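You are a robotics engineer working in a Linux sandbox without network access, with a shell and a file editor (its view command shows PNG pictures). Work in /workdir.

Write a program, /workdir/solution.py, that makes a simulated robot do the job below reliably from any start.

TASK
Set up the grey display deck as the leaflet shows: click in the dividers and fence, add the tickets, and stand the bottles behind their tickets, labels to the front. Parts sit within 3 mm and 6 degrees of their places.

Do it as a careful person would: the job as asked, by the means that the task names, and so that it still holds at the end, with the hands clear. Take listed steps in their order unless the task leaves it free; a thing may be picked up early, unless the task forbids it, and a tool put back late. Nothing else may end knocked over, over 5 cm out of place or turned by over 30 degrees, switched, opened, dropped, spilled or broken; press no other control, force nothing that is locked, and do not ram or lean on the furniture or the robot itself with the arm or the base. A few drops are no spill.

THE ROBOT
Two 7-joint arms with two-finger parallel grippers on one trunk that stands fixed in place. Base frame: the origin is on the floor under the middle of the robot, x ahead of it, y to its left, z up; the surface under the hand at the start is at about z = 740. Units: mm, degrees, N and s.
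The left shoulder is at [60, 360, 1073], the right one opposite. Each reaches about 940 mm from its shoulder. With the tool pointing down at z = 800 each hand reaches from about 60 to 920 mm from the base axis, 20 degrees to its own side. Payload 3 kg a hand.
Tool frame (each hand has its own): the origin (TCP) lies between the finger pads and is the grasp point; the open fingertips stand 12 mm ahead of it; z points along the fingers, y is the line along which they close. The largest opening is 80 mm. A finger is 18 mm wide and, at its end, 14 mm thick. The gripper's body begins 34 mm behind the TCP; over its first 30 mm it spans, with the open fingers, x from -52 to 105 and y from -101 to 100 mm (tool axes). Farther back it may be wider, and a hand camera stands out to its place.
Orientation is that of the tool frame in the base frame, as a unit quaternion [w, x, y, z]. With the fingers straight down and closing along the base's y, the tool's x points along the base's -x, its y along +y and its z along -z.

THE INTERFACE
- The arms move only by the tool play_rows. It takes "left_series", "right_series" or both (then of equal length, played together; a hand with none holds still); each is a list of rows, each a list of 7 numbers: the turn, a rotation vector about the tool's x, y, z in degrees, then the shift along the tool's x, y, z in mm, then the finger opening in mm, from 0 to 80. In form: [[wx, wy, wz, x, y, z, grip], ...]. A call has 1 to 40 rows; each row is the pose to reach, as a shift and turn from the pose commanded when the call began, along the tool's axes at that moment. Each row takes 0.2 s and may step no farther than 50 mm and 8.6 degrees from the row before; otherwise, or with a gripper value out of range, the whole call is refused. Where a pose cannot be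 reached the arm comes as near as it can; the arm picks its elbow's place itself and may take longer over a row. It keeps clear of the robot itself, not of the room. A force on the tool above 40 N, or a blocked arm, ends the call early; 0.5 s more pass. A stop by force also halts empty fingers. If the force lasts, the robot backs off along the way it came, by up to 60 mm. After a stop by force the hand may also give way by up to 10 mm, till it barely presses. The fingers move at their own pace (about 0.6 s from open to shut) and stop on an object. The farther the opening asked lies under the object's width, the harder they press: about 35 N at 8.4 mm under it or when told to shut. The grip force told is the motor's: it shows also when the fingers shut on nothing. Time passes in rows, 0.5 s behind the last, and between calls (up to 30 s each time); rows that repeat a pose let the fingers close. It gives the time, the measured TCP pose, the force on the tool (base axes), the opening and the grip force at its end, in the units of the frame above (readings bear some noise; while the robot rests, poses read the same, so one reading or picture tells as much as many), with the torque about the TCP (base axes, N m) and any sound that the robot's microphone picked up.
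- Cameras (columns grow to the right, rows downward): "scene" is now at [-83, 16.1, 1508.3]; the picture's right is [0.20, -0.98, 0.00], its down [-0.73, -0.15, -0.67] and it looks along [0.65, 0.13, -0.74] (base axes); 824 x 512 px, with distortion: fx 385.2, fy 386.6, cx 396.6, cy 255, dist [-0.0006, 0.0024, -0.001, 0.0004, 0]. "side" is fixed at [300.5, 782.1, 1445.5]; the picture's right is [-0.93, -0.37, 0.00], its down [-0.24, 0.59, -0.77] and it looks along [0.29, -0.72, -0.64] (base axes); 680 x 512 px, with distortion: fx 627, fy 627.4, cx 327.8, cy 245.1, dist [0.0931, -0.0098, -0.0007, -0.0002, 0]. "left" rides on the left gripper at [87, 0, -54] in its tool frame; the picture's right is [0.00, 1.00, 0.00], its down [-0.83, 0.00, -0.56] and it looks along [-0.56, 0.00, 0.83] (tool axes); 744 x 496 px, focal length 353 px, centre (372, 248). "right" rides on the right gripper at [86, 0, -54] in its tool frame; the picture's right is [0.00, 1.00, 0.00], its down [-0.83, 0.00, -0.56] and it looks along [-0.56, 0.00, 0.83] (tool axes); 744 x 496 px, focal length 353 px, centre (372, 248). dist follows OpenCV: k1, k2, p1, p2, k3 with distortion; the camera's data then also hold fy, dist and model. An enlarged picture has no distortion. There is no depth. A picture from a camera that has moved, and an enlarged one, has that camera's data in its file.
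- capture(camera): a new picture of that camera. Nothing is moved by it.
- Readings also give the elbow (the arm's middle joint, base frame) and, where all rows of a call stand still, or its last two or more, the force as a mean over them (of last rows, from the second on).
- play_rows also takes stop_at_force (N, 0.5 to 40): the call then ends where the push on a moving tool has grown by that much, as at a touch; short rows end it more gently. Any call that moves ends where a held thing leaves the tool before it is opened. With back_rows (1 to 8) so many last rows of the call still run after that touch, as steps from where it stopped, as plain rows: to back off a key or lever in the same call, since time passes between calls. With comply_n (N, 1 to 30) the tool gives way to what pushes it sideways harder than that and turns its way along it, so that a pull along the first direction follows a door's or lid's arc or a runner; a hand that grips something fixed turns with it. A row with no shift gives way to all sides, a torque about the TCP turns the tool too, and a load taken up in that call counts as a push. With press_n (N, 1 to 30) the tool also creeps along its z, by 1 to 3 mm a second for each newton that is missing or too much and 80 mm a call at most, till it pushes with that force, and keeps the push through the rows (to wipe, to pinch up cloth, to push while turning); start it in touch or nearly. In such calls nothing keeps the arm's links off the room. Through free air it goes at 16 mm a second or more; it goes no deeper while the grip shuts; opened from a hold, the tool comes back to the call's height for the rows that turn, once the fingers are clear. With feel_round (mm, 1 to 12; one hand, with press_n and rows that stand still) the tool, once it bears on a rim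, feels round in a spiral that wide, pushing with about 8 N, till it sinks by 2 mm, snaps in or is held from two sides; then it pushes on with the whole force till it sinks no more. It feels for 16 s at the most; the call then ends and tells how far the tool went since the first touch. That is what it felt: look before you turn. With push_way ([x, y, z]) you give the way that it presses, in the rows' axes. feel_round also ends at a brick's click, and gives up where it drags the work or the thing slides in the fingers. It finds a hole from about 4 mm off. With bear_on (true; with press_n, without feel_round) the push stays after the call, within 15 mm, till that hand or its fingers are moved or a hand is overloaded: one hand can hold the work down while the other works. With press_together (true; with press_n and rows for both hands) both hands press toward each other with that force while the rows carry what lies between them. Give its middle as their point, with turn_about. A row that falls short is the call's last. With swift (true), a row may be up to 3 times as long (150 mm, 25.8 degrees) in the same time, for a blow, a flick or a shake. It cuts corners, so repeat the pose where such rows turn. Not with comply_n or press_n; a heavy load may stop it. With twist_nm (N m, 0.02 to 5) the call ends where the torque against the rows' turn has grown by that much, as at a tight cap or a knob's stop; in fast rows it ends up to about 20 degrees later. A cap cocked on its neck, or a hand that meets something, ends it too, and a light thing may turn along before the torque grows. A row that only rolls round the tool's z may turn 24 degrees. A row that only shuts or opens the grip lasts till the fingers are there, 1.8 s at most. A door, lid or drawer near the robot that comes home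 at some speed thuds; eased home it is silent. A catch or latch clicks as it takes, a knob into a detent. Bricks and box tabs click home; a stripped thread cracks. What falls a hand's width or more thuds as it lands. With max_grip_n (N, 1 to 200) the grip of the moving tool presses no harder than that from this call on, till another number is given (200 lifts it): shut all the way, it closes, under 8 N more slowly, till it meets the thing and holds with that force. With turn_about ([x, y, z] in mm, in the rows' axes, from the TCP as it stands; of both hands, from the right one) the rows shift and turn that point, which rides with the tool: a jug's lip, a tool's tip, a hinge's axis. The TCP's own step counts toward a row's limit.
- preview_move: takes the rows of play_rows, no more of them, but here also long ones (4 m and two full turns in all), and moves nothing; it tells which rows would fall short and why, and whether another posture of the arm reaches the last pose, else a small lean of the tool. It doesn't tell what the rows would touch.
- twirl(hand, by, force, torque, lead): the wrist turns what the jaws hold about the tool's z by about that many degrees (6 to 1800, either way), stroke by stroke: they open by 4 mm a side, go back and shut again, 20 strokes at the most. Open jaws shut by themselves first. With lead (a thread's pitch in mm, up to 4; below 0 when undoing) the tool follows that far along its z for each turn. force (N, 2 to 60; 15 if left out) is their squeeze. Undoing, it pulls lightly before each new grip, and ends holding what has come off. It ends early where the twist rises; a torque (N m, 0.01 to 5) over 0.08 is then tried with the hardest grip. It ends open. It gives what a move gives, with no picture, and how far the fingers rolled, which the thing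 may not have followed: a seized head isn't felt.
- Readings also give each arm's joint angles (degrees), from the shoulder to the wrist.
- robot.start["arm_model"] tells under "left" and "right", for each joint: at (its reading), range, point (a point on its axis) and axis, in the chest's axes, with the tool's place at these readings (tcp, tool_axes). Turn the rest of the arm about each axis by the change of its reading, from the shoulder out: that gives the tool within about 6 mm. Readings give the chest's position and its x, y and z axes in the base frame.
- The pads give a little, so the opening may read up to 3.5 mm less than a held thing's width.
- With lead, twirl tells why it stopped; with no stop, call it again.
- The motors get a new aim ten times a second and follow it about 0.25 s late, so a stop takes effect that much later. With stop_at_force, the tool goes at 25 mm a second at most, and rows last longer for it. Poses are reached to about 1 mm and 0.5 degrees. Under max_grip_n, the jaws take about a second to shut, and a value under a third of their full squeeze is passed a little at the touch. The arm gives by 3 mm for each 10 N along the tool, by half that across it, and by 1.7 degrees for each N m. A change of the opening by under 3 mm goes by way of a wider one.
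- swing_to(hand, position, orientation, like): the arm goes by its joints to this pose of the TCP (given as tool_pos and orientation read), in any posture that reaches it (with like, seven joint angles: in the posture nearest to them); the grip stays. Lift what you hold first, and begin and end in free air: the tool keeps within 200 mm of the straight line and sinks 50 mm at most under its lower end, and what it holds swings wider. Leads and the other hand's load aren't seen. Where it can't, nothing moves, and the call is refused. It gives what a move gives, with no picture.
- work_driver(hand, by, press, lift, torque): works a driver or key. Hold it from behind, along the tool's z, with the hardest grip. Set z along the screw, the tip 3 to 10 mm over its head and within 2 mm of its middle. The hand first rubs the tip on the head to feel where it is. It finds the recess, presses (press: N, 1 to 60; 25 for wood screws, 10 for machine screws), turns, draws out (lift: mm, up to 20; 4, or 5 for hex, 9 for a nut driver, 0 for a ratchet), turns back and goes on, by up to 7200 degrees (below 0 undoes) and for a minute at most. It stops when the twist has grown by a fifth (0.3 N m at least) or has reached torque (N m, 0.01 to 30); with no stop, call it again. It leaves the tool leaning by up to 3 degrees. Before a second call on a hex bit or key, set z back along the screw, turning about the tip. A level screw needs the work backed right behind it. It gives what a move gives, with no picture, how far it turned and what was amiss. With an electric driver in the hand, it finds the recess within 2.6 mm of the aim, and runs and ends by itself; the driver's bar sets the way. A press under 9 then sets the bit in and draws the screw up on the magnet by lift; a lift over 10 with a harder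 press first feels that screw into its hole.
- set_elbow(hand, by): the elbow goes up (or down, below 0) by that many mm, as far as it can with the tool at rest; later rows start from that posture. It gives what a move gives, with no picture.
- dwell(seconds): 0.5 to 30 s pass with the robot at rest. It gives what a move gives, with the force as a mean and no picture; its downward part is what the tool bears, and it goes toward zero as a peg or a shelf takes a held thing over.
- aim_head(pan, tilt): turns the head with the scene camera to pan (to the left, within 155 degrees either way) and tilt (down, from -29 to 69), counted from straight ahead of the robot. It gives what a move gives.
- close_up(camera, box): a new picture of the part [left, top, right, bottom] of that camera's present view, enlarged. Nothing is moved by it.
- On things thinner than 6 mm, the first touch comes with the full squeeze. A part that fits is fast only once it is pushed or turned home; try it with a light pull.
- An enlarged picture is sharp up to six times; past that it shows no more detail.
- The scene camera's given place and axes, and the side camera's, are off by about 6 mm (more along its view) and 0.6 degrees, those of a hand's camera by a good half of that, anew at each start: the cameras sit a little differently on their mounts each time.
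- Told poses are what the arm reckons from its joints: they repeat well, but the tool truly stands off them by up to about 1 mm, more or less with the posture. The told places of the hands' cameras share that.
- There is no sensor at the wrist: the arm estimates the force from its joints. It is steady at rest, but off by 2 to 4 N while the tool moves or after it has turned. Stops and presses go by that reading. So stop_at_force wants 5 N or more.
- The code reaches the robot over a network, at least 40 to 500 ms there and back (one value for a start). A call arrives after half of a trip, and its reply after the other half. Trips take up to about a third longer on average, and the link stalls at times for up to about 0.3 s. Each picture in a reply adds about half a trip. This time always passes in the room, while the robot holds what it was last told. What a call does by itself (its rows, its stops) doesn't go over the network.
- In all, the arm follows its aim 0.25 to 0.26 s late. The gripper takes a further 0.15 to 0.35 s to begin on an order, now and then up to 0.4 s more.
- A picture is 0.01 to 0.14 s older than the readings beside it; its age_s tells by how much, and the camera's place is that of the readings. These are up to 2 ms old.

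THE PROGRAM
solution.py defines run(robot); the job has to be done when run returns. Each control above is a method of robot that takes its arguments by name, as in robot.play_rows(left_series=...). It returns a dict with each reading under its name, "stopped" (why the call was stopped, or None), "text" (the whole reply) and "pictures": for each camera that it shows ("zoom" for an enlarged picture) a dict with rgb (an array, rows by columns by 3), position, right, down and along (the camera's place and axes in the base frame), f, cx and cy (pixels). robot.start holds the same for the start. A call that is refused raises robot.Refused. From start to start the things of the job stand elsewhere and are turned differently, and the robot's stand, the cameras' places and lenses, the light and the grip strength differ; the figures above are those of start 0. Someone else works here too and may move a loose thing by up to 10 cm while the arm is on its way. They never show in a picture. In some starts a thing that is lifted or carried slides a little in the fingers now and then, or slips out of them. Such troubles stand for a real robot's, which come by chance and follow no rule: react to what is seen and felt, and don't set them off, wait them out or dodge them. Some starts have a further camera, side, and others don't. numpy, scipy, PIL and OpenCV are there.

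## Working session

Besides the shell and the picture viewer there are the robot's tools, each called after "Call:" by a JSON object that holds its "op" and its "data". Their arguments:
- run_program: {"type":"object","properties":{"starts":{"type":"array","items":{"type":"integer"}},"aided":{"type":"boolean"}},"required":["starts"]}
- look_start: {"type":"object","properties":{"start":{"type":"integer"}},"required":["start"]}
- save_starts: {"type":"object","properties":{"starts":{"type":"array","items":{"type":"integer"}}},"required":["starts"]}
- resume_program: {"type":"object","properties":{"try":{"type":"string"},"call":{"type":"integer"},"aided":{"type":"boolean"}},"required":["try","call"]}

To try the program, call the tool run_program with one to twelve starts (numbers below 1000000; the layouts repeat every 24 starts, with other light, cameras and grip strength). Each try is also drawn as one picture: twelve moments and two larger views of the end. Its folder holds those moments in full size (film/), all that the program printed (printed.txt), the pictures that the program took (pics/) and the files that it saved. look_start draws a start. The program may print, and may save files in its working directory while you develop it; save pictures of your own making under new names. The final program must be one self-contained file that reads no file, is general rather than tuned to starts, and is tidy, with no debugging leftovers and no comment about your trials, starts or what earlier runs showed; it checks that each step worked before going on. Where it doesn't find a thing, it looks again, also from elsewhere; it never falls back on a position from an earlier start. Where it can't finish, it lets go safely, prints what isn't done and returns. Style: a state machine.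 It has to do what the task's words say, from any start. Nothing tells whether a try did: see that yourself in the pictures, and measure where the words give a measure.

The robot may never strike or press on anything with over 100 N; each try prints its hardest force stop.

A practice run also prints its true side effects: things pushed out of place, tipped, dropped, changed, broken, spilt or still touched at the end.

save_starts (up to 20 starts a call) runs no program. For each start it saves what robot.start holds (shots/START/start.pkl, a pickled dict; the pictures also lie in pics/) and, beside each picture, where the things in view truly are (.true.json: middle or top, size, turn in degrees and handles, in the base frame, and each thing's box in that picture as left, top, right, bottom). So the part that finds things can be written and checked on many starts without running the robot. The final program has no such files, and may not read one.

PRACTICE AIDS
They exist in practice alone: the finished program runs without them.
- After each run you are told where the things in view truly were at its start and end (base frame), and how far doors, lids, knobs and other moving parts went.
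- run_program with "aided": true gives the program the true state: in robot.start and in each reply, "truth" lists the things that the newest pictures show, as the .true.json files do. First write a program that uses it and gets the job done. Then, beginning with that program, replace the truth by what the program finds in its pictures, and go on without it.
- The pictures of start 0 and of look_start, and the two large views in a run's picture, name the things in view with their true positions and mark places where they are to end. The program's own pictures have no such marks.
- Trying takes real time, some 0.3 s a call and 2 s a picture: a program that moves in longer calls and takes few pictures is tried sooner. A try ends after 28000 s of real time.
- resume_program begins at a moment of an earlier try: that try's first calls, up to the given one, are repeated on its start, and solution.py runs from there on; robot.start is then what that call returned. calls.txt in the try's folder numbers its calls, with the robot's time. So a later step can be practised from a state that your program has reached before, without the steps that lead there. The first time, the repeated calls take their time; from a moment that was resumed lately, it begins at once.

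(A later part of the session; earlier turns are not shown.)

```bash
cd /workdir && cat src/e_arm.py src/f_find.py
```

```text
# ----------------------------------------------------------------------------
# Cameras and arms
# ----------------------------------------------------------------------------

DOWN = np.diag([-1.0, 1.0, -1.0])     # fingers straight down, camera on the robot's side


def pointing_down(position, yaw=0.0, tilt=0.0):
    """A tool pose; a positive tilt swings the fingers away from the camera's side."""
    return Pose(position, turn(Z * yaw) @ turn(-Y * tilt) @ DOWN)


def between(a, b, share):
    return Pose(a.p + share * (b.p - a.p), a.R @ turn(share * turn_vector(a.R.T @ b.R)))


def steps_between(a, b, step_mm, step_deg):
    return max(np.linalg.norm(b.p - a.p) / step_mm, np.linalg.norm(turn_vector(a.R.T @ b.R)) / step_deg, 1e-6)


def paced(path, step_mm, step_deg):
    """Poses along a path of waypoints, starting and ending gently, no farther apart than the steps."""
    marks = np.cumsum([0] + [steps_between(a, b, step_mm, step_deg) for a, b in zip(path, path[1:])])
    count, speeds = 0, np.zeros(0)
    while speeds.sum() < marks[-1]:
        count += 1
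        speeds = np.minimum(0.34 * np.minimum(np.arange(count, 0, -1), np.arange(1, count + 1)), 1)
    poses = []
    for s in np.cumsum(speeds) * marks[-1] / speeds.sum():
        i = min(np.searchsorted(marks, s), len(path) - 1)
        poses.append(between(path[i - 1], path[i], (s - marks[i - 1]) / (marks[i] - marks[i - 1])))
    return poses


class Link:
    """The robot, with its newest readings."""

    def __init__(self, robot):
        self.robot, self.readings, self.clicked = robot, dict(robot.start), False

    def __call__(self, control, **arguments):
        reply = getattr(self.robot, control)(**arguments)
        self.readings.update(reply)
        self.clicked |= any(line.startswith("heard") and ("snap" in line or "click" in line)
                            for line in reply["text"].splitlines())
        return reply


class Camera:
    def __init__(self, link, name, picture):
        self.link, self.name, self.mount = link, name, Mount()
        self.lens = View(picture, self.mount)

    def look(self, points=None, eye=None, blockers=()):
        """A new picture, enlarged to just show these points if any are given."""
        if points is None:
            self.lens = View(self.link("capture", camera=self.name)["pictures"][self.name], self.mount, blockers)
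            return self.lens
        size = self.lens.size
        uv = np.clip(self.lens.project(points, eye), 0, size)
        half = np.clip((np.ptp(uv, axis=0) / size).max(), 1 / 5.5, 0.98) * size / 2
        centre = np.clip((uv.min(0) + uv.max(0)) / 2, half, size - half)
        box = [int(round(v)) for v in (*(centre - half), *(centre + half))]
        return View(self.link("close_up", camera=self.name, box=box)["pictures"]["zoom"], self.mount, blockers)


class Arm:
    def __init__(self, link, world, side):
        self.link, self.world, self.side = link, world, side
        self.sign = 1 if side == "left" else -1
        start = link.readings
        chest = Pose(start["chest position"], np.transpose(start["chest axes"]))
        self.chain = Chain(start["arm_model"][side], chest)
        self.camera = Camera(link, side, start["pictures"][side])
        self.bracket = self.pose.inverse() @ self.camera.lens.told     # the camera's told place on the tool
        self.opening, self.other = 80.0, None
        self.held, self.hold = None, None     # the thing in the fingers, and its pose in the tool frame

    def reading(self, name):
        return np.array(self.link.readings[f"{self.side}_{name}"], float)

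    @property
    def pose(self):
        w, *xyz = self.reading("orientation")
        return Pose(self.reading("tool_pos"), Rotation.from_quat([*xyz, w]).as_matrix())

    @property
    def joints(self):
        return self.reading("joint angles")

    @property
    def gap(self):
        return float(self.reading("finger_gap"))

    def look(self, points=None):
        eye = self.pose @ self.bracket @ self.camera.mount.error
        return self.camera.look(points, eye, [(hand(self.gap, body=False), self.pose)])

    def play(self, steps, **options):
        """Play poses given relative to the tool as it stands."""
        rows = [[*map(float, turn_vector(s.R)), *map(float, s.p), self.opening] for s in steps]
        return self.link("play_rows", **{f"{self.side}_series": rows}, **options)

    def move(self, *legs, step_mm=45.0, step_deg=8.0, **options):
        """Go along legs, each a pose or a list of waypoints; gives the reply of the last call."""
        poses = [self.pose]
        for leg in legs:
            poses += paced([poses[-1], *(leg if isinstance(leg, list) else [leg])], step_mm, step_deg)
        for i in range(0, len(poses) - 1, 40):
            rows = poses[i + 1:i + 41]
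            reply = self.play([poses[i].inverse() @ pose for pose in rows], **options)
            if reply["stopped"] or not self.at(rows[-1], 12, 4):
                break
        return reply

    def creep(self, goal, force, step_mm=4.5):
        """Go slowly to the goal, or till the tool meets this force; tells whether it met it."""
        start = self.pose
        count = int(np.ceil(steps_between(start, goal, step_mm, 2.0)))
        rows = [start.inverse() @ between(start, goal, (i + 1) / count) for i in range(count)]
        return bool(self.play(rows, stop_at_force=force)["stopped"])

    def press(self, force, rows, way=-Z, **options):
        """Push with this force for so many rows, straight down unless told another way."""
        return self.play([Pose()] * rows, press_n=force, push_way=(way @ self.pose.R).tolist(), **options)

    def touch(self, limit):
        """Feel forward along the fingers, for about so many mm at most; tells whether they rest on something."""
        start = self.pose
        for _ in range(5):
            self.press(6, 4, start.R[:, 2])
            if self.reading("force") @ start.R[:, 2] < -4:
                return True
            if start.local(self.pose.p)[2] > limit:
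                break
        return False

    def grip(self, opening, **options):
        self.opening = float(opening)
        return self.play([Pose()], **options)

    def swing(self, pose, like):
        x, y, z, w = Rotation.from_matrix(pose.R).as_quat().tolist()
        return self.link("swing_to", hand=self.side, position=pose.p.tolist(), orientation=[w, x, y, z],
                         like=like.tolist())

    def at(self, pose, mm=3.0, degrees=2.0):
        return steps_between(self.pose, pose, mm, degrees) < 1

    def obstacles(self):
        return self.world.obstacles(without=self.held, more=[(hand(self.other.gap), self.other.pose)])

    def room(self, obstacles, pose, posture):
        """How far hand, load and forearm stay from everything in this pose."""
        bodies = [(hand(max(self.gap, self.opening)), pose)]
        bodies += [(self.held.shape, pose @ self.hold)] if self.held else []
        return min([obstacles.room(*body) for body in bodies] + [obstacles.room_for_arm(self.chain, posture)])

    def ladder(self, obstacles, pose, posture, levels):
        """Clear poses and postures over a pose, one for each level, drawn in where reach runs out."""
        pulls, inward = np.arange(0, 240, 12), self.chain.inward(pose.p)
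        least = min(self.room(obstacles, pose, posture) - 1.5, 10)
        rungs = [(pose, posture)] * int((levels <= pose.p[2]).sum())
        poses = [Pose((*pose.p[:2], level), pose.R).shifted(pull * inward)
                 for level in levels[len(rungs):] for pull in pulls]
        if poses:
            postures, strains = self.chain.inverse(poses, posture)
            costs = strains.reshape(-1, len(pulls)) + pulls / 12
            for row, cost in enumerate(costs):
                i = row * len(pulls) + cost.argmin()
                if not np.isfinite(cost.min()) or self.room(obstacles, poses[i], postures[i]) < least:
                    break
                rungs.append((poses[i], postures[i]))
        return rungs

    def route(self, goal, posture):
        """Legs that lead up, across by the joints and down to the goal, as low as clears everything,
        and the postures at both ends of the way across."""
        start, obstacles = self.pose, self.obstacles()
        levels = min(start.p[2], goal.p[2]) + np.arange(0, 480, 20)
        up, down = self.ladder(obstacles, start, self.joints, levels), self.ladder(obstacles, goal, posture, levels)
        for i in range(len(levels)):
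            rise, fall = up[:i + 1], down[:i + 1]
            (a, qa), (b, qb) = rise[-1], fall[-1]
            shares = np.linspace(0, 1, 3 + int(max(np.abs(qb - qa).max() / 5, np.linalg.norm(b.p - a.p) / 20)))
            postures = qa + shares[:, None] * (qb - qa)
            way = [Pose(p, R) for p, R in zip(*self.chain.forward(postures)[:2])]
            way = [between(pose @ way[0].inverse() @ a, pose @ way[-1].inverse() @ b, s)
                   for pose, s in zip(way, shares)]
            if all(self.room(obstacles, pose, q) > 20 for pose, q in zip(way, postures)):
                return [pose for pose, _ in rise], way, [pose for pose, _ in fall[::-1]], (qa, qb)
        raise Trouble(f"there is no clear way for the {self.side} hand")

    def go(self, *legs):
        """Move along legs through free air; tells whether the hand got to their end."""
        if not all(self.at(pose, 0.1, 0.1) for leg in legs for pose in leg):
            self.check(self.move(*legs, step_mm=38.0 if self.held else 48.0))
        return self.at(legs[-1][-1], 12, 4)

    def check(self, reply):
        if reply["stopped"]:
            raise Trouble(f"the {self.side} arm was stopped: {reply['stopped']}")

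    def travel(self, goal):
        """Go to the goal through free air: by rows, or by the joints where the elbow or wrist has to come round."""
        (posture,), (strain,) = self.chain.inverse([goal])
        if not np.isfinite(strain):
            raise Trouble(f"the {self.side} hand cannot reach there")
        for attempt in range(3):
            rise, way, fall, (first, last) = self.route(goal, posture)
            by_joints = attempt or np.abs(last - first)[[2, 4]].max() > 25
            if not by_joints:
                self.go(rise, way, fall)
            elif self.go(rise):
                try:
                    self.check(self.swing(way[-1], last))
                    self.go(fall)
                except self.link.robot.Refused:
                    self.go(way, fall)
            if self.at(goal, 12, 4):
                if not self.at(goal, 2.0, 0.7):
                    self.go([goal])
                return
            note("SHORT", self.side, goal.six(), self.pose.six(), posture, self.joints)
        raise Trouble(f"the {self.side} hand did not get there")

    def withdraw(self, opening):
        """Open the fingers, and draw them back."""
        self.held = None
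        self.grip(max(self.gap, opening))
        self.move(self.pose @ Pose(-Z * 45), step_mm=25)

    @property
    def parking(self):
        """Out to its own side, where it hides nothing from the head."""
        return pointing_down((370, 540 * self.sign, self.world.table + 370), -20 * self.sign)

    @property
    def parked(self):
        return self.at(self.parking, 10, 5)

    def park(self):
        if not self.parked:
            self.travel(self.parking)

    def easiest(self, options, room=22):
        """Of (cost, pose) options, the reachable and clear one that costs and strains least."""
        postures, strains = self.chain.inverse([pose for _, pose in options])
        obstacles, costs = self.obstacles(), strains + [cost for cost, _ in options]
        for i in np.argsort(costs)[:np.isfinite(costs).sum()]:
            if self.room(obstacles, options[i][1], postures[i]) > room:
                return options[i][1]
        return None

    def look_from(self, target, distance, yaws, points=None):
        """Go where the camera has the target before it and take a picture; None if there is no such place."""
        pose = self.vantage(target, distance, yaws)
        if pose is not None:
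            self.travel(pose)
            return self.look(points)

    def vantage(self, target, distance, yaws, above_axis=13.0):
        """An easy pose from which the camera has the target a little above the middle of its picture."""
        sight, options = self.bracket.R @ turn(X * above_axis) @ Z, []
        for (rank, yaw), tilt, pull in itertools.product(enumerate(yaws), (0, 10, -10, 20, -20, 30), (0, 40, 80)):
            R = pointing_down(target, yaw, tilt).R
            place = target + pull * self.chain.inward(target) - R @ (distance * sight + self.bracket.p)
            options.append((0.3 * rank + abs(tilt) / 15 + pull / 30, Pose(place, R)))
        return self.easiest(options)


# ----------------------------------------------------------------------------
# Finding things
# ----------------------------------------------------------------------------

def find_deck(view, table):
    """Where the deck stands, to a centimetre or so, or None."""
    cell, floor = 8.0, table + DECK.HEIGHT
    xs, ys = np.arange(250, 1100, cell), np.arange(-600, 600, cell)
    grid = lattice(xs, ys, [floor]).reshape(len(xs), len(ys), 3)
    slate = cv2.blur(colour_share([view], "slate", grid), (26, 26))
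    wood = cv2.blur(colour_share([view], "table", grid), (60, 60))
    merit, best = slate * ramp(wood, 0.1, 0.3), (0.25, None)
    for _ in range(3):
        centre = grid.reshape(-1, 3)[merit.argmax()]
        merit[np.linalg.norm(grid - centre, axis=2) < 150] = 0
        for yaw in range(-36, 37, 4):
            guess = Pose.level(*centre, yaw) @ Pose((-0.65 * DECK.DEPTH, 0, 0))
            pose, score = slide([view], DECK, guess, 44, 4)
            if score > best[0]:
                best = (score, pose)
    return best[1]


def deck_in(view, deck, others=()):
    """The deck's pose as one view shows it, and the quality of that fit."""
    guesses = [slide([view], DECK, deck.shifted(depth * view.pose.R[:, 2]), 22, 2.5, (-3, -1.5, 0, 1.5, 3), others)[0]
               for depth in (-9, 0, 9)]
    return max((refine([view], DECK, guess, (8, 8, 8, 0.6, 0.6, 0.6), others) for guess in guesses),
               key=lambda fit: fit[1])


def calibrate(views, deck, floor=None):
    """Fit the deck's pose and one hand camera's mounting error to its views; floor is a height found by touch."""
    fits = [(view, *deck_in(view, deck)) for view in views]
    fits = sorted((fit for fit in fits if fit[2] > 0.5), key=lambda fit: -fit[2])
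    if len(fits) < 3:
        return None
    matches = [Match(view, DECK, seen, 1.0) for view, seen, _ in fits]
    for match, (_, seen, share) in zip(matches, fits):
        match.reweigh(seen, 0.4)
        match.weights *= (share / fits[0][2]) ** 4

    def residuals(x):
        pose, error, wobbles = Pose.level(*x[:4]), Pose.of(x[4:10]), x[10:].reshape(-1, 6)
        misses = [match.misses(pose, match.view.told @ error @ Pose.of(wobble)) * match.weights / 0.6
                  for match, wobble in zip(matches, wobbles)]
        return np.concatenate([*misses, x[4:10] / (3, 3, 6, 0.3, 0.3, 0.3),
                               (wobbles / (0.4, 0.4, 0.4, 0.05, 0.05, 0.05)).ravel(),
                               [0 if floor is None else (x[2] - floor) / 0.1]])
    x = solve(residuals, np.r_[fits[0][1].p, fits[0][1].yaw, np.zeros(6 + 6 * len(fits))])
    for reach in (3.0, 2.0, 1.4):
        deck, views[0].mount.error = Pose.level(*x[:4]), Pose.of(x[4:10])
        matches = [Match(view, DECK, deck, reach) for view, _, _ in fits]
        for match, wobble in zip(matches, x[10:].reshape(-1, 6)):
            match.reweigh(deck, reach / 3, match.view.pose @ Pose.of(wobble))
        x = solve(residuals, x, rounds=1)
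    views[0].mount.error = Pose.of(x[4:10])
    return Pose.level(*x[:4])


def find_leaflet(views, deck):
    """The leaflet that stands somewhere behind the deck, or None."""
    guess = deck @ Pose((DECK.DEPTH + 110, 0, -DECK.HEIGHT))
    others = [(DECK, deck)]
    pose = slide(views, LEAFLET, guess, 120, 6, range(-15, 16, 3), others)[0]
    pose = slide(views, LEAFLET, pose, 8, 2, range(-2, 3), others)[0]
    pose, share = refine(views, LEAFLET, pose, (5, 5, 1, 0, 0.5, 2), others)
    return pose if share > 0.25 else None


def plan_points(leaflet):
    """On the leaflet's view from above: for each lane from the left, the middles of its two bottles."""
    points = lattice([0], (-126.4, -150.8, -175.2), (61.2, 80.4)).reshape(3, 2, 3)
    return (leaflet @ LEAFLET.SHEET).place(points)


def read_lanes(view, leaflet):
    """The products of the lanes from left to right, by their colours on the leaflet, or None."""
    axes = (leaflet @ LEAFLET.SHEET).R
    ring = np.array([turn(X * angle) @ Y for angle in range(0, 360, 45)]) @ axes.T
    shifts = lattice([0], np.arange(-9, 9.1, 1.5), np.arange(-9, 9.1, 1.5)) @ axes.T
    centres = plan_points(leaflet)[:, None, :, None] + shifts[:, None, None]
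    fit = {}
    for product, kind in BOTTLE_KINDS.items():
        (body, _), _, (cap, _) = kind.paints
        fit[product] = (colour_share([view], body, centres + 6.3 * ring)
                        + colour_share([view], cap, centres + 2.0 * ring)).mean((2, 3))
    orders = sorted((sum(fit[product][lane] for lane, product in enumerate(order)).max(), order)
                    for order in itertools.permutations(BOTTLE_KINDS))
    note("lanes", orders[-1], orders[-2])
    return orders[-1][1] if orders[-1][0] - orders[-2][0] > 0.5 else None
```

```bash
cd /workdir && cat src/g_search.py src/gg_hunt.py src/h_facing.py
```

```text
class Patch:
    """What several views show at given heights over a rectangle of the table."""
    CELL = 2.0

    def __init__(self, views, level, low, high, ignored):
        self.views, self.level, self.low = views, level, np.array(low, float)
        self.size = tuple(int(n) for n in np.subtract(high, low) / self.CELL)
        self.masks = [view.uncovered(ignored) for view in views]
        self.layers = {}

    def flatten(self, view, image, height):
        """The image laid on the level plane at this height; columns run along x and rows along y."""
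        R = view.pose.R
        to_camera = np.column_stack([R[0] * self.CELL, R[1] * self.CELL,
                                     view.pose.local([*self.low, self.level + height])])
        lens = np.array([[view.f, 0, view.centre[0]], [0, view.f, view.centre[1]], [0, 0, 1]])
        flags = cv2.INTER_LINEAR | cv2.WARP_INVERSE_MAP
        return unpacked(cv2.warpPerspective(image, lens @ to_camera, self.size, flags=flags))

    def layer(self, what, height):
        """A material's share, or for "edges" their doubled direction, as a mean over the views."""
        if (what, height) not in self.layers:
            total, count = 0, 0
            for view, mask in zip(self.views, self.masks):
                shown = cv2.erode(self.flatten(view, mask, height), np.ones((3, 3)))
                if what == "edges":
                    seen = edge_ways(self.flatten(view, view.tone, height), 0.04)
                else:
                    seen = self.flatten(view, view.colours[what], height)[..., None]
                total, count = total + seen * shown[..., None], count + shown[..., None]
            self.layers[what, height] = cv2.GaussianBlur(total / np.maximum(count, 1.5), (0, 0), 0.8)
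        return self.layers[what, height]

    def along(self, what, points, yaw, ways=None):
        """The layer's mean at these points, turned by yaw, for each place of their origin."""
        cells = np.rint(points @ turn(Z * yaw).T / self.CELL).astype(int)
        reach, total = int(np.abs(cells[:, :2]).max()), np.zeros(self.size[::-1], np.float32)
        for height in np.unique(cells[:, 2]):
            layer, here = self.layer(what, height * self.CELL), cells[:, 2] == height
            if ways is not None:
                angle = 2 * np.radians(yaw + ways + 90)
                layer = cv2.transform(layer, np.array([[np.cos(angle), np.sin(angle)]]))
            layer = cv2.copyMakeBorder(layer, reach, reach, reach, reach, cv2.BORDER_CONSTANT)
            for column, row in cells[here, :2] + reach:
                total += layer[row:row + self.size[1], column:column + self.size[0]]
        return total / len(points)

    def merit(self, kind, rest, yaw):
        paints = [self.along(material, rest.place(points), yaw) for material, points in kind.paints]
        if kind.shape is BOTTLE:
            return (paints[0] + 0.1) * (paints[1] + 0.4) * (paints[2] + 0.3)
        return (paints[0] + 0.2) * self.along("edges", rest.place(kind.shape.ridges), yaw, 0)

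    def guesses(self, kind, rest, count):
        """The likeliest poses of a kind of part that rests in this way."""
        reach = np.abs(rest.place(np.vstack([points for _, points in kind.paints]))[:, :2]).max()
        period = 360 if rest.lean > 1 else 0 if kind.shape is BOTTLE else 180
        yaws = np.linspace(0, period, 1 + int(period * reach / 230), endpoint=False)
        best, best_yaw = np.full(self.size[::-1], -1.0), np.zeros(self.size[::-1])
        for yaw in yaws:
            merit = self.merit(kind, rest, yaw)
            best_yaw[merit > best] = yaw
            best = np.maximum(best, merit)
        found = []
        for _ in range(count):
            row, column = np.unravel_index(best.argmax(), best.shape)
            x, y = self.low + self.CELL * np.array([column, row])
            found.append((best[row, column], Pose.level(x, y, self.level, best_yaw[row, column])))
            cv2.circle(best, (int(column), int(row)), int(max(reach / 2, 22) / self.CELL), -1, -1)
        return found


def showing(views, shape, pose, others):
    """The views that show a part's middle, nearest first."""
    centre = middle(shape, pose)[None]
    views = [view for view in views if view.holds(view.project(centre), 0) and not view.hidden(centre, others)]
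    return sorted(views, key=lambda view: -view.scale(centre[0]))


def settle(views, shape, pose, others, span=6.0, turns=(-3, 0, 3)):
    """Fit the pose of a resting part, and tell what share of its edges the views bear out."""
    views = showing(views, shape, pose, others)[:7] or views[:len(views) == 1]
    if not views:
        return pose, 0.0
    pose = slide(views, shape, pose, span, 1.5, turns, others)[0]
    freedom = np.abs(np.array([[4, 4, 0.5], [0, 0, 3]]) @ pose.R).ravel()
    return refine(views, shape, pose, np.where(freedom > 0.3, freedom, 0), others)


def borne_out(views, shape, pose, others):
    """The share of a part's edges that the views show at this pose, or less if one of its ends is missing."""
    matches = [Match(view, shape, pose, 1.2, others) for view in views]
    low, high = shape.bounds
    axis = (high - low).argmax()
    expected = np.concatenate([m.expected[:, axis] for m in matches])
    shown = np.concatenate([m.points[m.agreeing(pose), axis] for m in matches])
    shares = [len(shown) / max(len(expected), 20)]
    for end in (low[axis], high[axis]):
        count = (np.abs(expected - end) < 14).sum()
        shares.append(0.25 + (np.abs(shown - end) < 14).sum() / count if count > 5 else 1)
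    return min(shares)


def overlap(shape, pose, bodies):
    points = pose.place(shape.skin)
    return any(other.distance(at.local(points)).min() < 0.5 for other, at in bodies)


def find_parts(patch, kinds, known):
    """Things of these kinds (a kind may be listed twice) that a patch shows beside the known bodies."""
    guesses = [(merit, kind, level @ rest) for kind in dict.fromkeys(kinds)
               for rest in kind.shape.rests[:2 if kind.shape is BOTTLE else 1]
               for merit, level in patch.guesses(kind, rest, 2 + 2 * kinds.count(kind))]
    found, missing = [], list(kinds)
    for merit, kind, pose in sorted(guesses, key=lambda guess: -guess[0]):
        bodies = [(thing.shape, thing.pose) for thing in found]
        if merit > 0.35 and kind in missing and not overlap(kind.shape, pose, bodies):
            pose, share = settle(patch.views, kind.shape, pose, known + bodies)
            note("  guess", kind.name, "%.2f %.2f" % (merit, share), middle(kind.shape, pose).round())
            if share > 0.42 and merit * share > 0.22:
                found.append(Thing(kind, pose))
                missing.remove(kind)
    for thing in found:
        others = known + [(other.shape, other.pose) for other in found if other is not thing]
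        thing.pose, thing.sure = face(patch.views, thing.shape, thing.pose, others)
    return found


class TableMap:
    """Where the table is bare but for the known parts."""

    def __init__(self, patch, things):
        bare = (patch.layer("table", 0) > 0.4).astype(np.uint8)
        for thing in things:
            cells = (corners(thing.shape, thing.pose, 18)[:, :2] - patch.low) / patch.CELL
            cv2.fillConvexPoly(bare, cv2.convexHull(cells.astype(np.int32)), 1)
        bare = np.pad(cv2.medianBlur(bare, 5)[1:-1, 1:-1], 1)
        self.room = cv2.distanceTransform(bare, cv2.DIST_L2, 3) * patch.CELL
        self.low, self.cell = patch.low, patch.CELL

    def bare_around(self, points):
        """How far the bare table reaches round the points."""
        return sample(self.room, (points[..., :2] - self.low) / self.cell)


class Hunt:
    """Looks for a part that may lie in any way, by the colours and edges that no known body explains.
    Many poses are handled at once, as origins p and axes R."""

    def __init__(self, views, bodies, low, high):
        self.views, self.bodies, self.low, self.high = views, bodies, low, high
        self.random = np.random.default_rng(0)
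        self.masks = [view.uncovered([body for body in bodies if body[0] is not DECK]) for view in views]
        self.fields = [self.new_edges(view, mask) for view, mask in zip(views, self.masks)]

    def new_edges(self, view, mask):
        scale, free = view.scale((self.low + self.high) / 2), cv2.erode(mask, np.ones((5, 5)))
        for shape, pose in self.bodies[:1]:
            points, normals = view.outline(shape, pose)
            for uv, way in zip(view.project(pose.place(points)), normals[:, ::-1] * (1, -1) * 3.5 * scale):
                cv2.line(free, np.rint(uv - way).astype(int), np.rint(uv + way).astype(int), 0, int(2 + 2 * scale))
        edges = edge_ways(cv2.GaussianBlur(view.tone, (0, 0), 0.7 * scale), 0.025 / scale)
        return cv2.GaussianBlur(edges * unpacked(free)[..., None], (0, 0), 1.5 * scale)

    def mean(self, world, value):
        """A value's mean over the views and over the points (last axis but one) that they show."""
        total, count = 0, 0
        for i, view in enumerate(self.views):
            uv = view.project(world)
            shown = sample(self.masks[i], uv)
            total, count = total + (shown * value(i, uv)).sum(-1), count + shown.sum(-1)
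        return total / np.maximum(count, 0.55 * len(self.views) * world.shape[-2])

    def paint(self, material, world):
        return self.mean(world, lambda i, uv: sample(self.views[i].colours[material], uv))

    def edges(self, world, ways):
        def along(i, uv):
            way = unit(self.views[i].project(world + ways) - uv)
            field = sample(self.fields[i], uv)
            return field[..., 0] * (way[..., 1] ** 2 - way[..., 0] ** 2) - 2 * field[..., 1] * way.prod(-1)
        return self.mean(world, along)

    def merit(self, kind, p, R):
        def placed(points):
            return points @ R.transpose(0, 2, 1) + p[:, None]
        paints = [self.paint(material, placed(points)) for material, points in kind.paints]
        if kind.shape is BOTTLE:
            merit = (paints[0] + 0.1) * (paints[1] + 0.4) * (paints[2] + 0.3)
        else:
            lines = kind.shape.lines[::len(kind.shape.lines) // 50]
            merit = (paints[0] + 0.3) * self.edges(placed(lines[:, :3]), lines[:, 3:] @ R.transpose(0, 2, 1))
        sunk = self.low[2] - placed(kind.shape.skin[::7])[..., 2].min(1)
        return merit * ramp(sunk, 12, 2)

    def pick(self, weights, count):
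        weights = np.maximum(weights, 0) + 1e-12
        return self.random.choice(len(weights), count, p=weights / weights.sum())

    def bottle_seeds(self, kind, count):
        """Poses with the middle where the colours of body or label show, pointing any way."""
        grid = lattice(*map(np.arange, self.low, self.high, (6, 6, 6)))
        paints = [self.paint(material, grid[:, None]) for material, _ in kind.paints[:2]]
        R = Rotation.random(count, self.random).as_matrix()
        return grid[self.pick(sum(paints) ** 4, count)] - R[..., 2] * self.random.uniform(10, 100, (count, 1)), R

    def plate_seeds(self, kind, count):
        """Poses with a long edge on a line that all views agree on, rolled round that line by chance."""
        grid = lattice(*map(np.arange, self.low, self.high, (3, 3, 3)))
        grid = grid[self.paint(kind.paints[0][0], grid[:, None]) > 0.15]
        grid = np.vstack([grid, self.low])
        planes, strength = 0, 0
        for view, field in zip(self.views, self.fields):
            edge = sample(field, view.project(grid))
            angle, size = np.arctan2(edge[:, 1], edge[:, 0]) / 2, np.hypot(*edge.T)
            way = np.column_stack([-np.sin(angle), np.cos(angle)]) @ view.pose.R.T[:2]
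            normal = unit(np.cross(grid - view.pose.p, way)) * np.sqrt(size)[:, None]
            planes, strength = planes + normal[:, None] * normal[..., None], strength + size
        strong = np.argsort(-strength)[:20000]
        grid, ways = grid[strong], np.linalg.eigh(planes[strong])[1][..., 0]
        line = np.linspace(-18, 18, 7)[:, None] * ways[:, None]
        chosen = self.pick(np.maximum(self.edges(grid[:, None] + line, ways[:, None]), 0) ** 5, count)
        along = ways[chosen] * self.random.choice((-1, 1), (count, 1))
        across = unit(np.cross(along, self.random.normal(size=(count, 3))))
        R = np.stack([along, across, np.cross(along, across)], 2)
        lines = kind.shape.lines[np.abs(kind.shape.lines[:, 3]) > 0.99]
        return grid[chosen] - (R @ self.random.choice(lines[:, :3], count)[..., None])[..., 0], R

    def climb(self, kind, p, R, spread, tries=40):
        """Each pose replaced by the best of some tries near it; best first."""
        centre, count = np.mean(kind.shape.bounds, axis=0), len(p)
        steps = self.random.normal(size=(count * tries, 6)) * (self.random.random((count * tries, 6)) < 0.5) * spread
        steps[::tries] = 0
        p, R = np.repeat(p + R @ centre, tries, 0), np.repeat(R, tries, 0)
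        p = p + (R @ steps[:, :3, None])[..., 0]
        R = R @ Rotation.from_rotvec(steps[:, 3:] / (np.ptp(kind.shape.bounds, axis=0)[[2, 0, 0]] / 2)).as_matrix()
        p = p - R @ centre
        merits = self.merit(kind, p, R).reshape(count, tries)
        best = (merits.argmax(1) + tries * np.arange(count))[np.argsort(-merits.max(1))]
        return p[best], R[best]

    def find(self, kind):
        """The best pose for a part of this kind, and how well the views bear it out."""
        shape, found = kind.shape, []
        p, R = (self.bottle_seeds if shape is BOTTLE else self.plate_seeds)(kind, 24000)
        best = np.argsort(-np.concatenate([self.merit(kind, p[i::6], R[i::6])[:, None] for i in range(6)], 1).ravel())
        p, R = p[best], R[best]
        for count, spread in ((120, 7), (90, 5), (60, 4), (40, 3), (30, 3), (20, 2), (20, 1.5)):
            p, R = self.climb(kind, p[:count], R[:count], spread)
        poses = []
        for pose in map(Pose, p, R):
            if all(np.abs(pose.place(shape.skin) - other.place(shape.skin)).max() > 8 for other in poses):
                poses.append(pose)
        for pose in poses[:4]:
            for flip in [Pose()] if shape is BOTTLE else [Pose(), Pose(Z * shape.height, turn(X * 180))]:
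                fit = refine(self.views, shape, pose @ flip, (5, 5, 5, 8, 5, 5 * (shape is not BOTTLE)), self.bodies, (5, 3, 2, 1.2, 0.8))[0]
                merit = self.merit(kind, fit.p[None], fit.R[None])[0]
                found.append((merit, borne_out(self.views, shape, fit, self.bodies), fit))
        return max(found, key=lambda f: f[0] * f[1])


def frontal(view, points, normals, others):
    """How squarely a view sees each surface point; zero where it does not."""
    flat = points.reshape(-1, 3)
    shown = view.holds(view.project(flat)) & ~view.hidden(flat, [*view.blockers, *others])
    return np.maximum((unit(view.pose.p - points) * normals).sum(-1), 0) * shown.reshape(points.shape[:-1])


def around(pose, angles, heights):
    """Points on a bottle's side, a row for each height, and their normals."""
    a = np.radians(angles)
    normals = np.column_stack([np.cos(a), np.sin(a), 0 * a])
    return pose.place(BOTTLE.RADIUS * normals + np.multiply.outer(heights, Z)[:, None]), normals @ pose.R.T


def label_roughly(views, pose, others):
    """The turn about a bottle's axis to the middle of its label, from where label and bare side show."""
    angles, evidence = np.arange(-180, 180, 4.0), 0
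    points, normals = around(pose, angles, np.array([11, 16, 86, 90, 28, 36, 44, 52, 62, 72.0]))
    for view in views:
        tones = sample(view.tone, view.project(points))
        contrast = np.linalg.norm(np.median(tones[4:], 0)[None] - tones[:4], axis=2).min(0)
        weight = ramp(frontal(view, points[2:], normals, others).min(0), 0.25, 0.5)
        evidence = evidence + weight * (2 * ramp(contrast, 0.15, 0.4) - 1)
    offsets = np.abs(wrap(angles[:, None] - angles))
    return angles[(np.tanh((BOTTLE.LABEL_SPAN / 2 - offsets) / 25) @ np.tanh(evidence)).argmax()]


def label_exactly(views, pose, others):
    """The same turn from the round mark in the middle of the label, or None if no view shows that."""
    pixel = np.radians(BOTTLE.RADIUS)
    x, z = np.meshgrid(np.arange(-29, 30) * pixel, np.arange(-22, 23) * pixel)
    mark = (np.hypot(x, z) < 8.8) & ~((z > -5.2) & (np.abs(x) < 0.42 * (5.8 - z)))
    mark = cv2.GaussianBlur(mark.astype(np.float32), (0, 0), 1.5)
    angles = np.arange(-209, 210.0)
    points, normals = around(pose, angles, BOTTLE.MARK_HEIGHT + np.arange(-30, 31) * pixel)
    sightings = []
    for view in views:
        strip = sample(view.tone, view.project(points)).mean(2)
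        square = frontal(view, points[30], normals, others)
        weight = np.minimum(square[8:-50], square[50:-8]) * square[29:-29]
        fit = np.abs(cv2.matchTemplate(strip, mark, cv2.TM_CCOEFF_NORMED)).max(0) * (weight > 0.04)
        i = fit.argmax()
        if fit[i] > 0.62:
            sightings.append((weight[i] * min(view.scale(points[30, i + 29]), 3) * fit[i] ** 4, angles[i + 29]))
    if not sightings:
        return None
    weights, found = np.array(sightings).T
    offsets = wrap(found - found[weights.argmax()])
    return found[weights.argmax()] + np.average(offsets, weights=weights * (np.abs(offsets) < 12))


def print_evidence(views, pose, others):
    """Positive if a ticket's print is on the side where this pose has it (its -y), negative if opposite."""
    evidence = 0.0
    for view, side in itertools.product(views, (-1, 1)):
        points = pose.place(lattice(np.arange(-16, 17, 1.5), [2 * side], np.arange(15, 32, 1.5)))
        square = frontal(view, points, side * pose.R[:, 1], others).min()
        tones = sample(view.tone, view.project(points))
        pattern = np.linalg.norm(tones - tones.mean(0), axis=1).mean()
        evidence -= side * ramp(square * view.scale(pose.p), 0.25, 0.8) * (2 * ramp(pattern, 0.07, 0.17) - 1)
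    return evidence


def corner_evidence(views, pose, others):
    """Positive if a divider's big round corner is at the end where this pose has it, negative if opposite."""
    evidence = 0.0
    for view, (sign, turned) in itertools.product(views, ((1, pose), (-1, pose @ HALF_TURN))):
        points, normals = view.outline(DIVIDER, turned, others)
        corner = (np.abs(points[:, 0]) > 50) & (points[:, 2] > 48)
        square = abs(unit(view.pose.p - pose.p) @ pose.R[:, 1])
        if corner.sum() > 3:
            score = view.edge_score(turned.place(points[corner]), normals[corner], 0.8).mean()
            evidence += sign * 5 * score * ramp(square * view.scale(pose.p), 0.2, 0.8)
    return evidence


def face(views, shape, pose, others):
    """The pose turned so that label, print or round corner is where the views show it, and how sure that is."""
    if shape is BOTTLE:
        exact = label_exactly(views, pose, others)
        angle = label_roughly(views, pose, others) if exact is None else exact
        return pose @ Pose(R=turn(Z * angle)), 0.5 if exact is None else 1.0
    evidence = {TICKET: print_evidence, DIVIDER: corner_evidence}.get(shape, lambda *_: 1.0)(views, pose, others)
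    return pose if evidence >= 0 else pose @ HALF_TURN, abs(evidence)
```

```bash
cd /workdir && cat src/i_plan.py
```

```text
# ----------------------------------------------------------------------------
# Choosing hand, grasp and way
# ----------------------------------------------------------------------------

@dataclass(eq=False)
class Grasp:
    pose: Pose       # of the tool in the part's frame, once the pads have squared the part
    width: float     # of the part between the pads
    slack: float     # the fingers come and go this much wider
    cost: float
    onward: bool     # it can take a standing part into the deck, or stand a lying one up
    skew: float = 0.0        # the hand comes turned by this much about a plate's length
    by_touch: bool = False   # a fingertip has to rest on the part first

    @cached_property
    def entry(self):
        """The tool's pose as the fingers begin to close."""
        tips = self.pose.place(Z * HandShape.TIP * self.by_touch)
        R = turn(X * self.skew) @ self.pose.R
        return Pose(tips - R[:, 2] * HandShape.TIP * self.by_touch, R)

    @property
    def opening(self):
        return self.width + self.slack


def spaced(shape, margin):
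    """Places along a plate, from its middle to so near its ends."""
    end = shape.length / 2 - margin
    return [sign * x for x in [x for x in (0, 15, 30, 58) if x < end - 7] + [end] for sign in ((1, -1) if x else (1,))]


def face_grasps(shape):
    """A standing plate by its faces, at its top edge."""
    offsets = [x for x in spaced(shape, 0) if abs(x) < shape.length / 2 - 15]
    return [Grasp(pointing_down((x, 0, shape.height - depth), yaw, tilt), shape.THICKNESS, 14,
                  abs(x) / 20 + abs(tilt) / 12 + (8 - depth) / 8, True)
            for x, depth, yaw, tilt in itertools.product(offsets, (8, 3), (0, 180), (0, 10, -10, 20, -20))]


def wide_face_grasps(shape, tilts, skews):
    """The same with room for error, for a plate that leans or that the other hand holds."""
    return [Grasp(pointing_down((x, 0, shape.height - depth), yaw, tilt), shape.THICKNESS, 16 + abs(skew) / 3,
                  abs(x) / 40 + abs(tilt) / 20 + abs(skew) / 15 + (7 - depth) / 8, True, skew)
            for x, depth, yaw, tilt, skew in itertools.product(spaced(shape, 8), (7, 1), (0, 180), tilts, skews)]


def ridge_grasps(shape, pose):
    """A lying plate by the ridge that its foot makes."""
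    side, grasps = np.sign(pose.R[2, 1]), []
    for x, end, skew, slack in itertools.product(spaced(shape, 4), (1, -1), (0, 4, 8), (12, 6, 2)):
        place = (x, side * (shape.THICKNESS / 2 + HandShape.TIP), shape.FOOT_HEIGHT / 2)
        axes = np.column_stack([end * X, side * end * Z, -side * Y])
        grasps.append(Grasp(Pose(place, axes), shape.FOOT_HEIGHT, slack, abs(x) / 80 + abs(skew - 4) / 16 + 6 / slack,
                            False, -side * skew, True))
    return grasps


def cap_grasps():
    """From above; for the deck, the camera must be on the label's side."""
    return [Grasp(pointing_down((0, 0, 137), 180 + yaw, tilt), 2 * BOTTLE.CAP_RADIUS, 14,
                  min(abs(yaw), 60) / 30 + abs(tilt) / 10, abs(yaw) <= 40 and tilt >= 0)
            for yaw in range(-180, 180, 20) for tilt in (0, 8, 16, 24, -12, -24)]


def side_grasps(pose):
    """Across a lying bottle's body, or else its cap; to stand it up, the camera must be on the cap's side."""
    up, grasps = heading(pose.R[2]), []
    for (height, radius, cost), roll, pitch, end in itertools.product(
            ((68, BOTTLE.RADIUS, 0), (134, BOTTLE.CAP_RADIUS, 8)), (0, 8, -8, 15, -15, 20, -20), (0, 10, 20), (1, -1)):
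        out = turn(Z * (up + roll)) @ turn(-Y * pitch)
        axes = out @ np.column_stack([end * Z, end * Y, -X])
        grasps.append(Grasp(Pose(Z * height + (3 + abs(roll) / 5) * out[:, 0], axes), 2 * radius, 10,
                            cost + abs(roll) / 8 + abs(pitch - 13) / 20, end > 0))
    return grasps


def standing_grasps(shape):
    return cap_grasps() if shape is BOTTLE else face_grasps(shape)


def lying_grasps(shape, pose):
    return side_grasps(pose) if shape is BOTTLE else ridge_grasps(shape, pose)


def lying(shape, pose):
    """The way for a shape to lie on a level with the same side up as in this pose."""
    if shape is BOTTLE:
        return shape.rests[1] @ Pose(R=turn(-Z * heading(pose.R[2])))
    return shape.rests[1 if pose.R[2, 1] > 0 else 2]


def hands_apart(first, second):
    """How far two hands stay from each other in these grasps of one part."""
    between_tools = first.pose.inverse() @ second.pose
    return hand(first.opening).distance(between_tools.place(hand(second.opening).skin)).min()


@dataclass(eq=False)
class Move:
    """One hand takes a thing and brings it to the target, where it sets it down or the relay's hand takes over."""
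    cost: float
    thing: Thing
    arm: Arm
    grasp: Grasp
    target: Pose = None
    relay: "Move" = None
    nudges: int = 0
    failures: int = 0


def cheapest(moves):
    return min((move for move in moves if move), key=lambda move: move.cost, default=None)


class Planner:
    """Finds the next move that brings one thing nearer to its goal."""
    DETOUR = 4.0     # the cost of setting a thing down on the way

    def __init__(self, world, arms, thing, goal):
        self.world, self.arms, self.thing, self.goal = world, arms, thing, goal
        self.obstacles = world.obstacles(without=thing)
        grasps = [grasp for grasp in standing_grasps(thing.shape) if grasp.onward]
        self.lasts = self.holds(goal, grasps)
        self.blocked = not self.lasts or self.obstacles_at_goal()
        self.lasts = self.lasts or [Move(0, thing, arm, grasps[0]) for arm in arms]

    def obstacles_at_goal(self):
        others = [(thing.shape, thing.pose) for thing in self.world.loose if thing is not self.thing]
        return any(overlap(self.thing.shape, self.goal.shifted(Z * rise), others) for rise in (0, 10, 30))

    def tightness(self, arm, grasp, tool, posture):
        """The cost of how near the hand comes to other things at a grasp and on its way in."""
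        shape = hand(grasp.opening)
        room = min(self.obstacles.room(shape, tool @ Pose(-Z * back)) for back in (0, 12, 30))
        room = min(room, self.obstacles.room(hand(grasp.width, body=False), tool))
        if room < (1.0 if grasp.by_touch else 2.5) or self.obstacles.room_for_arm(arm.chain, posture) < 8:
            return np.inf
        body = tool.place(shape.skin[shape.skin[:, 2] < -34 + 1e-6])
        unknown = (body[:, 2] < self.world.table + 45) & (self.world.map.bare_around(body) == 0)
        return 4 * np.exp(-room / 4) + 1.5 * unknown.any()

    def holds(self, pose, grasps):
        """The moves that can take the thing at this pose, cheapest first."""
        moves = []
        for arm in self.arms if grasps else ():
            tools = [pose @ grasp.entry for grasp in grasps]
            postures, strains = arm.chain.inverse(tools)
            strains = (strains + arm.chain.inverse([tool.shifted(Z * 70) for tool in tools], postures)[1]) / 2
            moves += [Move(grasp.cost + strain + self.tightness(arm, grasp, tool, posture), self.thing, arm, grasp)
                      for grasp, tool, posture, strain in zip(grasps, tools, postures, strains) if strain < np.inf]
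        return sorted((move for move in moves if move.cost < np.inf), key=lambda move: move.cost)

    def best_few(self, moves, count):
        return [move for arm in self.arms for move in [m for m in moves if m.arm is arm][:count]]

    def spots(self):
        """A few free places on the table, each with its cost."""
        shape = self.thing.shape
        reach = np.ptp(shape.bounds, axis=0)[:2].max() / 2
        reach = 50 if shape is BOTTLE and self.thing.pose.lean > 45 else min(reach, 60)
        grid = self.world.deck.place(lattice(np.arange(-260, 200, 15), np.arange(-400, 400, 15), [-DECK.HEIGHT]))
        bare = self.world.map.bare_around(grid)
        free = cKDTree(self.obstacles.points[:, :2]).query(grid[:, :2])[0]
        way = sum(np.linalg.norm(grid - end.p, axis=1) for end in (self.thing.pose, self.goal))
        costs = way / 400 + 2 * np.exp((reach - np.minimum(bare, free)) / 50)
        costs[(bare < reach + 20) | (free < reach + 25) | (DECK.distance(self.world.deck.local(grid)) < 20)] = np.inf
        spots = []
        while len(spots) < 5 and costs.min() < np.inf:
            spots.append((costs.min(), grid[costs.argmin()]))
            costs[np.linalg.norm(grid - spots[-1][1], axis=1) < 70] = np.inf
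        return spots

    def via(self, firsts, seconds=None, rest=Pose()):
        """The best of the first moves, to a spot on the table from which a second one can go on."""
        shape = self.thing.shape
        stages = [(cost, Pose.level(*spot, yaw) @ rest) for cost, spot in self.spots() for yaw in range(0, 360, 24)]
        stages = [(cost, stage) for cost, stage in stages if self.obstacles.distance(shape, stage) > 15
                  and self.world.map.bare_around(stage.place(shape.skin)).min() > 10]
        firsts, seconds = self.best_few(firsts, 3), self.best_few(seconds or self.lasts, 3)
        if not (stages and firsts):
            return None
        reach = {move: move.arm.chain.inverse([stage @ move.grasp.pose for _, stage in stages])
                 for move in firsts + seconds}

        @cache
        def tightness(move, i):
            return self.tightness(move.arm, move.grasp, stages[i][1] @ move.grasp.pose, reach[move][0][i])
        options = [(cost + a.cost + b.cost + reach[a][1][i] + reach[b][1][i] + (a.arm is not b.arm), a, b, i)
                   for a in firsts for b in seconds for i, (cost, _) in enumerate(stages)]
        best = Move(np.inf, self.thing, None, None)
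        for cost, a, b, i in sorted(options, key=lambda option: option[0]):
            if cost >= best.cost:
                break
            cost += tightness(a, i) + tightness(b, i)
            if cost < best.cost:
                best = Move(cost, self.thing, a.arm, a.grasp, stages[i][1])
        return best if best.arm else None

    def via_lying(self, firsts):
        """Lay the thing down where it is easy to take."""
        shape, pose = self.thing.shape, self.thing.pose
        grasps = [grasp for grasp in lying_grasps(shape, pose) if grasp.onward or shape is not BOTTLE]
        easiest = min(grasps, key=lambda grasp: grasp.cost)
        return self.via(firsts, [Move(self.DETOUR, self.thing, arm, easiest) for arm in self.arms], lying(shape, pose))

    def meeting(self, first, second):
        """Where in the air one hand can best pass the plate to the other: the cost and the plate's pose."""
        shape, side = self.thing.shape, np.sign(first.grasp.pose.p[1])
        turns = [turn(Z * yaw) @ turn(X * side * roll) for yaw in range(0, 360, 30) for roll in (35, 50)]
        turns = [R for R in turns if R[1] @ (side * Y - Z) * first.arm.sign > 0.5]
        poses = [Pose((x, y, self.world.table + height) - middle(shape, Pose(R=R)), R) for R in turns
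                 for x, y, height in lattice((440, 540), (-90, 0, 90), (140, 190))]
        tools = [[pose @ move.grasp.pose for pose in poses] for move in (first, second)]
        reach = [move.arm.chain.inverse(these) for move, these in zip((first, second), tools)]
        costs = reach[0][1] + reach[1][1] + [(pose.p[2] - self.world.table) / 60 for pose in poses]
        for i in np.argsort(costs)[:np.isfinite(costs).sum()]:
            arms = [move.arm.chain.balls(postures[i]) for move, (postures, _) in zip((first, second), reach)]
            rooms = [min(self.obstacles.room(hand(move.grasp.opening), these[i]),
                         self.obstacles.room_for_arm(move.arm.chain, postures[i]))
                     for move, these, (postures, _) in zip((first, second), tools, reach)]
            if min(rooms) > 24 and np.linalg.norm(arms[0][:, None] - arms[1], axis=2).min() > 190:
                return costs[i], poses[i]
        return np.inf, None

    def by_relay(self, firsts):
        """The hand that lifts a lying plate cannot stand it up: the other one takes it over and does."""
        takes, pairs = wide_face_grasps(self.thing.shape, (0, -18, -35, 30), (0,)), []
        for first in self.best_few(firsts, 24):
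            for take in takes:
                apart = hands_apart(first.grasp, take) if take.pose.p[2] < self.thing.shape.height - 4 else 0
                if apart > 8:
                    pairs.append((first.cost + take.cost + 4 * np.exp(-apart / 10), first, take))
        options, kinds = [], set()
        for cost, first, take in sorted(pairs, key=lambda pair: pair[0]):
            kind = (first.arm, first.grasp.pose.R[0, 0] > 0, take.pose.R[0, 0] > 0)
            if kind not in kinds and len(options) < 3:
                kinds.add(kind)
                second = Move(0, self.thing, first.arm.other, take)
                extra, pose = self.meeting(first, second)
                second = pose and self.via([second])
                if second:
                    options.append(Move(cost + extra + second.cost, self.thing, first.arm, first.grasp, pose, second))
        return cheapest(options)

    def freedom(self, pose, rise=3.0):
        """How far the thing, a little raised, stays from the other bodies."""
        points = pose.place(self.thing.shape.skin) + Z * rise
        return min(shape.distance(at.local(points)).min() for shape, at in self.world.bodies(without=self.thing))

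    def shifts(self):
        """Free level shifts of the thing, best first: short ones to where it lies flat with room for the fingers."""
        shape, pose = self.thing.shape, self.thing.pose
        long, rest = 2 if shape is BOTTLE else 0, lying(shape, pose)
        flat = Pose.level(0, 0, 0, heading(pose.R[:, long]) - heading(rest.R[:, long])) @ rest
        flat = flat.shifted([*(pose.p - flat.p)[:2], max(pose.place(shape.skin)[:, 2].min(), self.world.table)])
        grasps = [grasp for grasp in lying_grasps(shape, flat) if grasp.cost < 1.3][::3]
        inside, options = self.world.deck.place((150, 0, 0)), []
        for angle in self.world.deck.yaw + np.arange(0, 360, 30):
            for shift in np.outer(np.arange(6, 73, 6), turn(Z * angle) @ X):
                if self.freedom(pose.shifted(shift)) < min(self.freedom(pose), 2) - 1.2:
                    break
                there = flat.shifted(shift)
                room = max(self.obstacles.room(hand(grasp.opening), there @ grasp.entry) for grasp in grasps)
                outward = np.linalg.norm(there.p - inside) - np.linalg.norm(flat.p - inside)
                gain = 6 + 1.5 * min(room, 6) if room > 1.5 and self.freedom(there) > 1 else outward / 8
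                options.append((np.linalg.norm(shift) / 15 - gain, shift))
        return sorted(options, key=lambda option: option[0])

    def shove(self):
        """For a thing that cannot be grasped: drag it under the shut fingertips."""
        shape, pose = self.thing.shape, self.thing.pose
        if shape is BOTTLE:
            spots = [z * Z + BOTTLE.RADIUS * unit(pose.R[2] * (1, 1, 0)) for z in (25, 55, 85)]
        else:
            spots = [(x, np.sign(pose.R[2, 1]) * shape.THICKNESS / 2, 24) for x in spaced(shape, 12)]
        grasps = [Grasp(pose.inverse() @ pointing_down(spot + Z * HandShape.TIP, yaw), 0, 0,
                        np.linalg.norm(spot - middle(shape, pose)) / 30, False, by_touch=True)
                  for spot in pose.place(spots) for yaw in self.world.deck.yaw + np.arange(0, 360, 45)]
        moves, best = self.holds(pose.shifted(Z * 3), grasps)[:24], None
        for (cost, shift), move in itertools.product(self.shifts()[:30], moves):
            if best is None or cost + move.cost < best.cost:
                tools = [(pose @ move.grasp.pose).shifted(Z * 3 + share * shift) for share in (0.25, 0.5, 0.75, 1)]
                if min(self.obstacles.room(hand(0), tool) for tool in tools) > 2:
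                    best = Move(cost + move.cost, self.thing, move.arm, move.grasp, pose.shifted(shift))
        return best

    def next_move(self, straight=True):
        """The move to make now, straight to the goal only if that is allowed; None if there is no way."""
        shape, pose = self.thing.shape, self.thing.pose
        if shape is BOTTLE and pose.lean > 45:
            firsts = self.holds(pose, side_grasps(pose))
            return self.via([move for move in firsts if move.grasp.onward]) or self.via_lying(firsts)
        if shape is not BOTTLE and pose.lean > 1:
            skews = [-np.sign(pose.R[2, 1]) * skew for skew in (0, 14, 28, 42) if skew < pose.lean + 7]
            move = pose.lean < 75 and self.via(self.holds(pose, wide_face_grasps(shape, (0, 15, -15), skews)))
            if move or abs(pose.lean - 90) > 30:
                return move or None
            firsts = self.holds(pose, ridge_grasps(shape, pose))
            return self.by_relay(firsts) or self.via_lying(firsts)
        ends = {(move.arm, move.grasp): move.cost - move.grasp.cost for move in self.lasts if straight and not self.blocked}
        direct = cheapest(Move(m.cost + ends[m.arm, m.grasp], self.thing, m.arm, m.grasp, self.goal)
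                          for m in self.holds(pose, list(dict.fromkeys(grasp for _, grasp in ends)))
                          if (m.arm, m.grasp) in ends)
        if direct and direct.cost < self.DETOUR + 3:
            return direct
        staged = self.via(self.holds(pose, standing_grasps(shape)))
        return direct if direct and (not staged or direct.cost < staged.cost + self.DETOUR - 2) else staged
```

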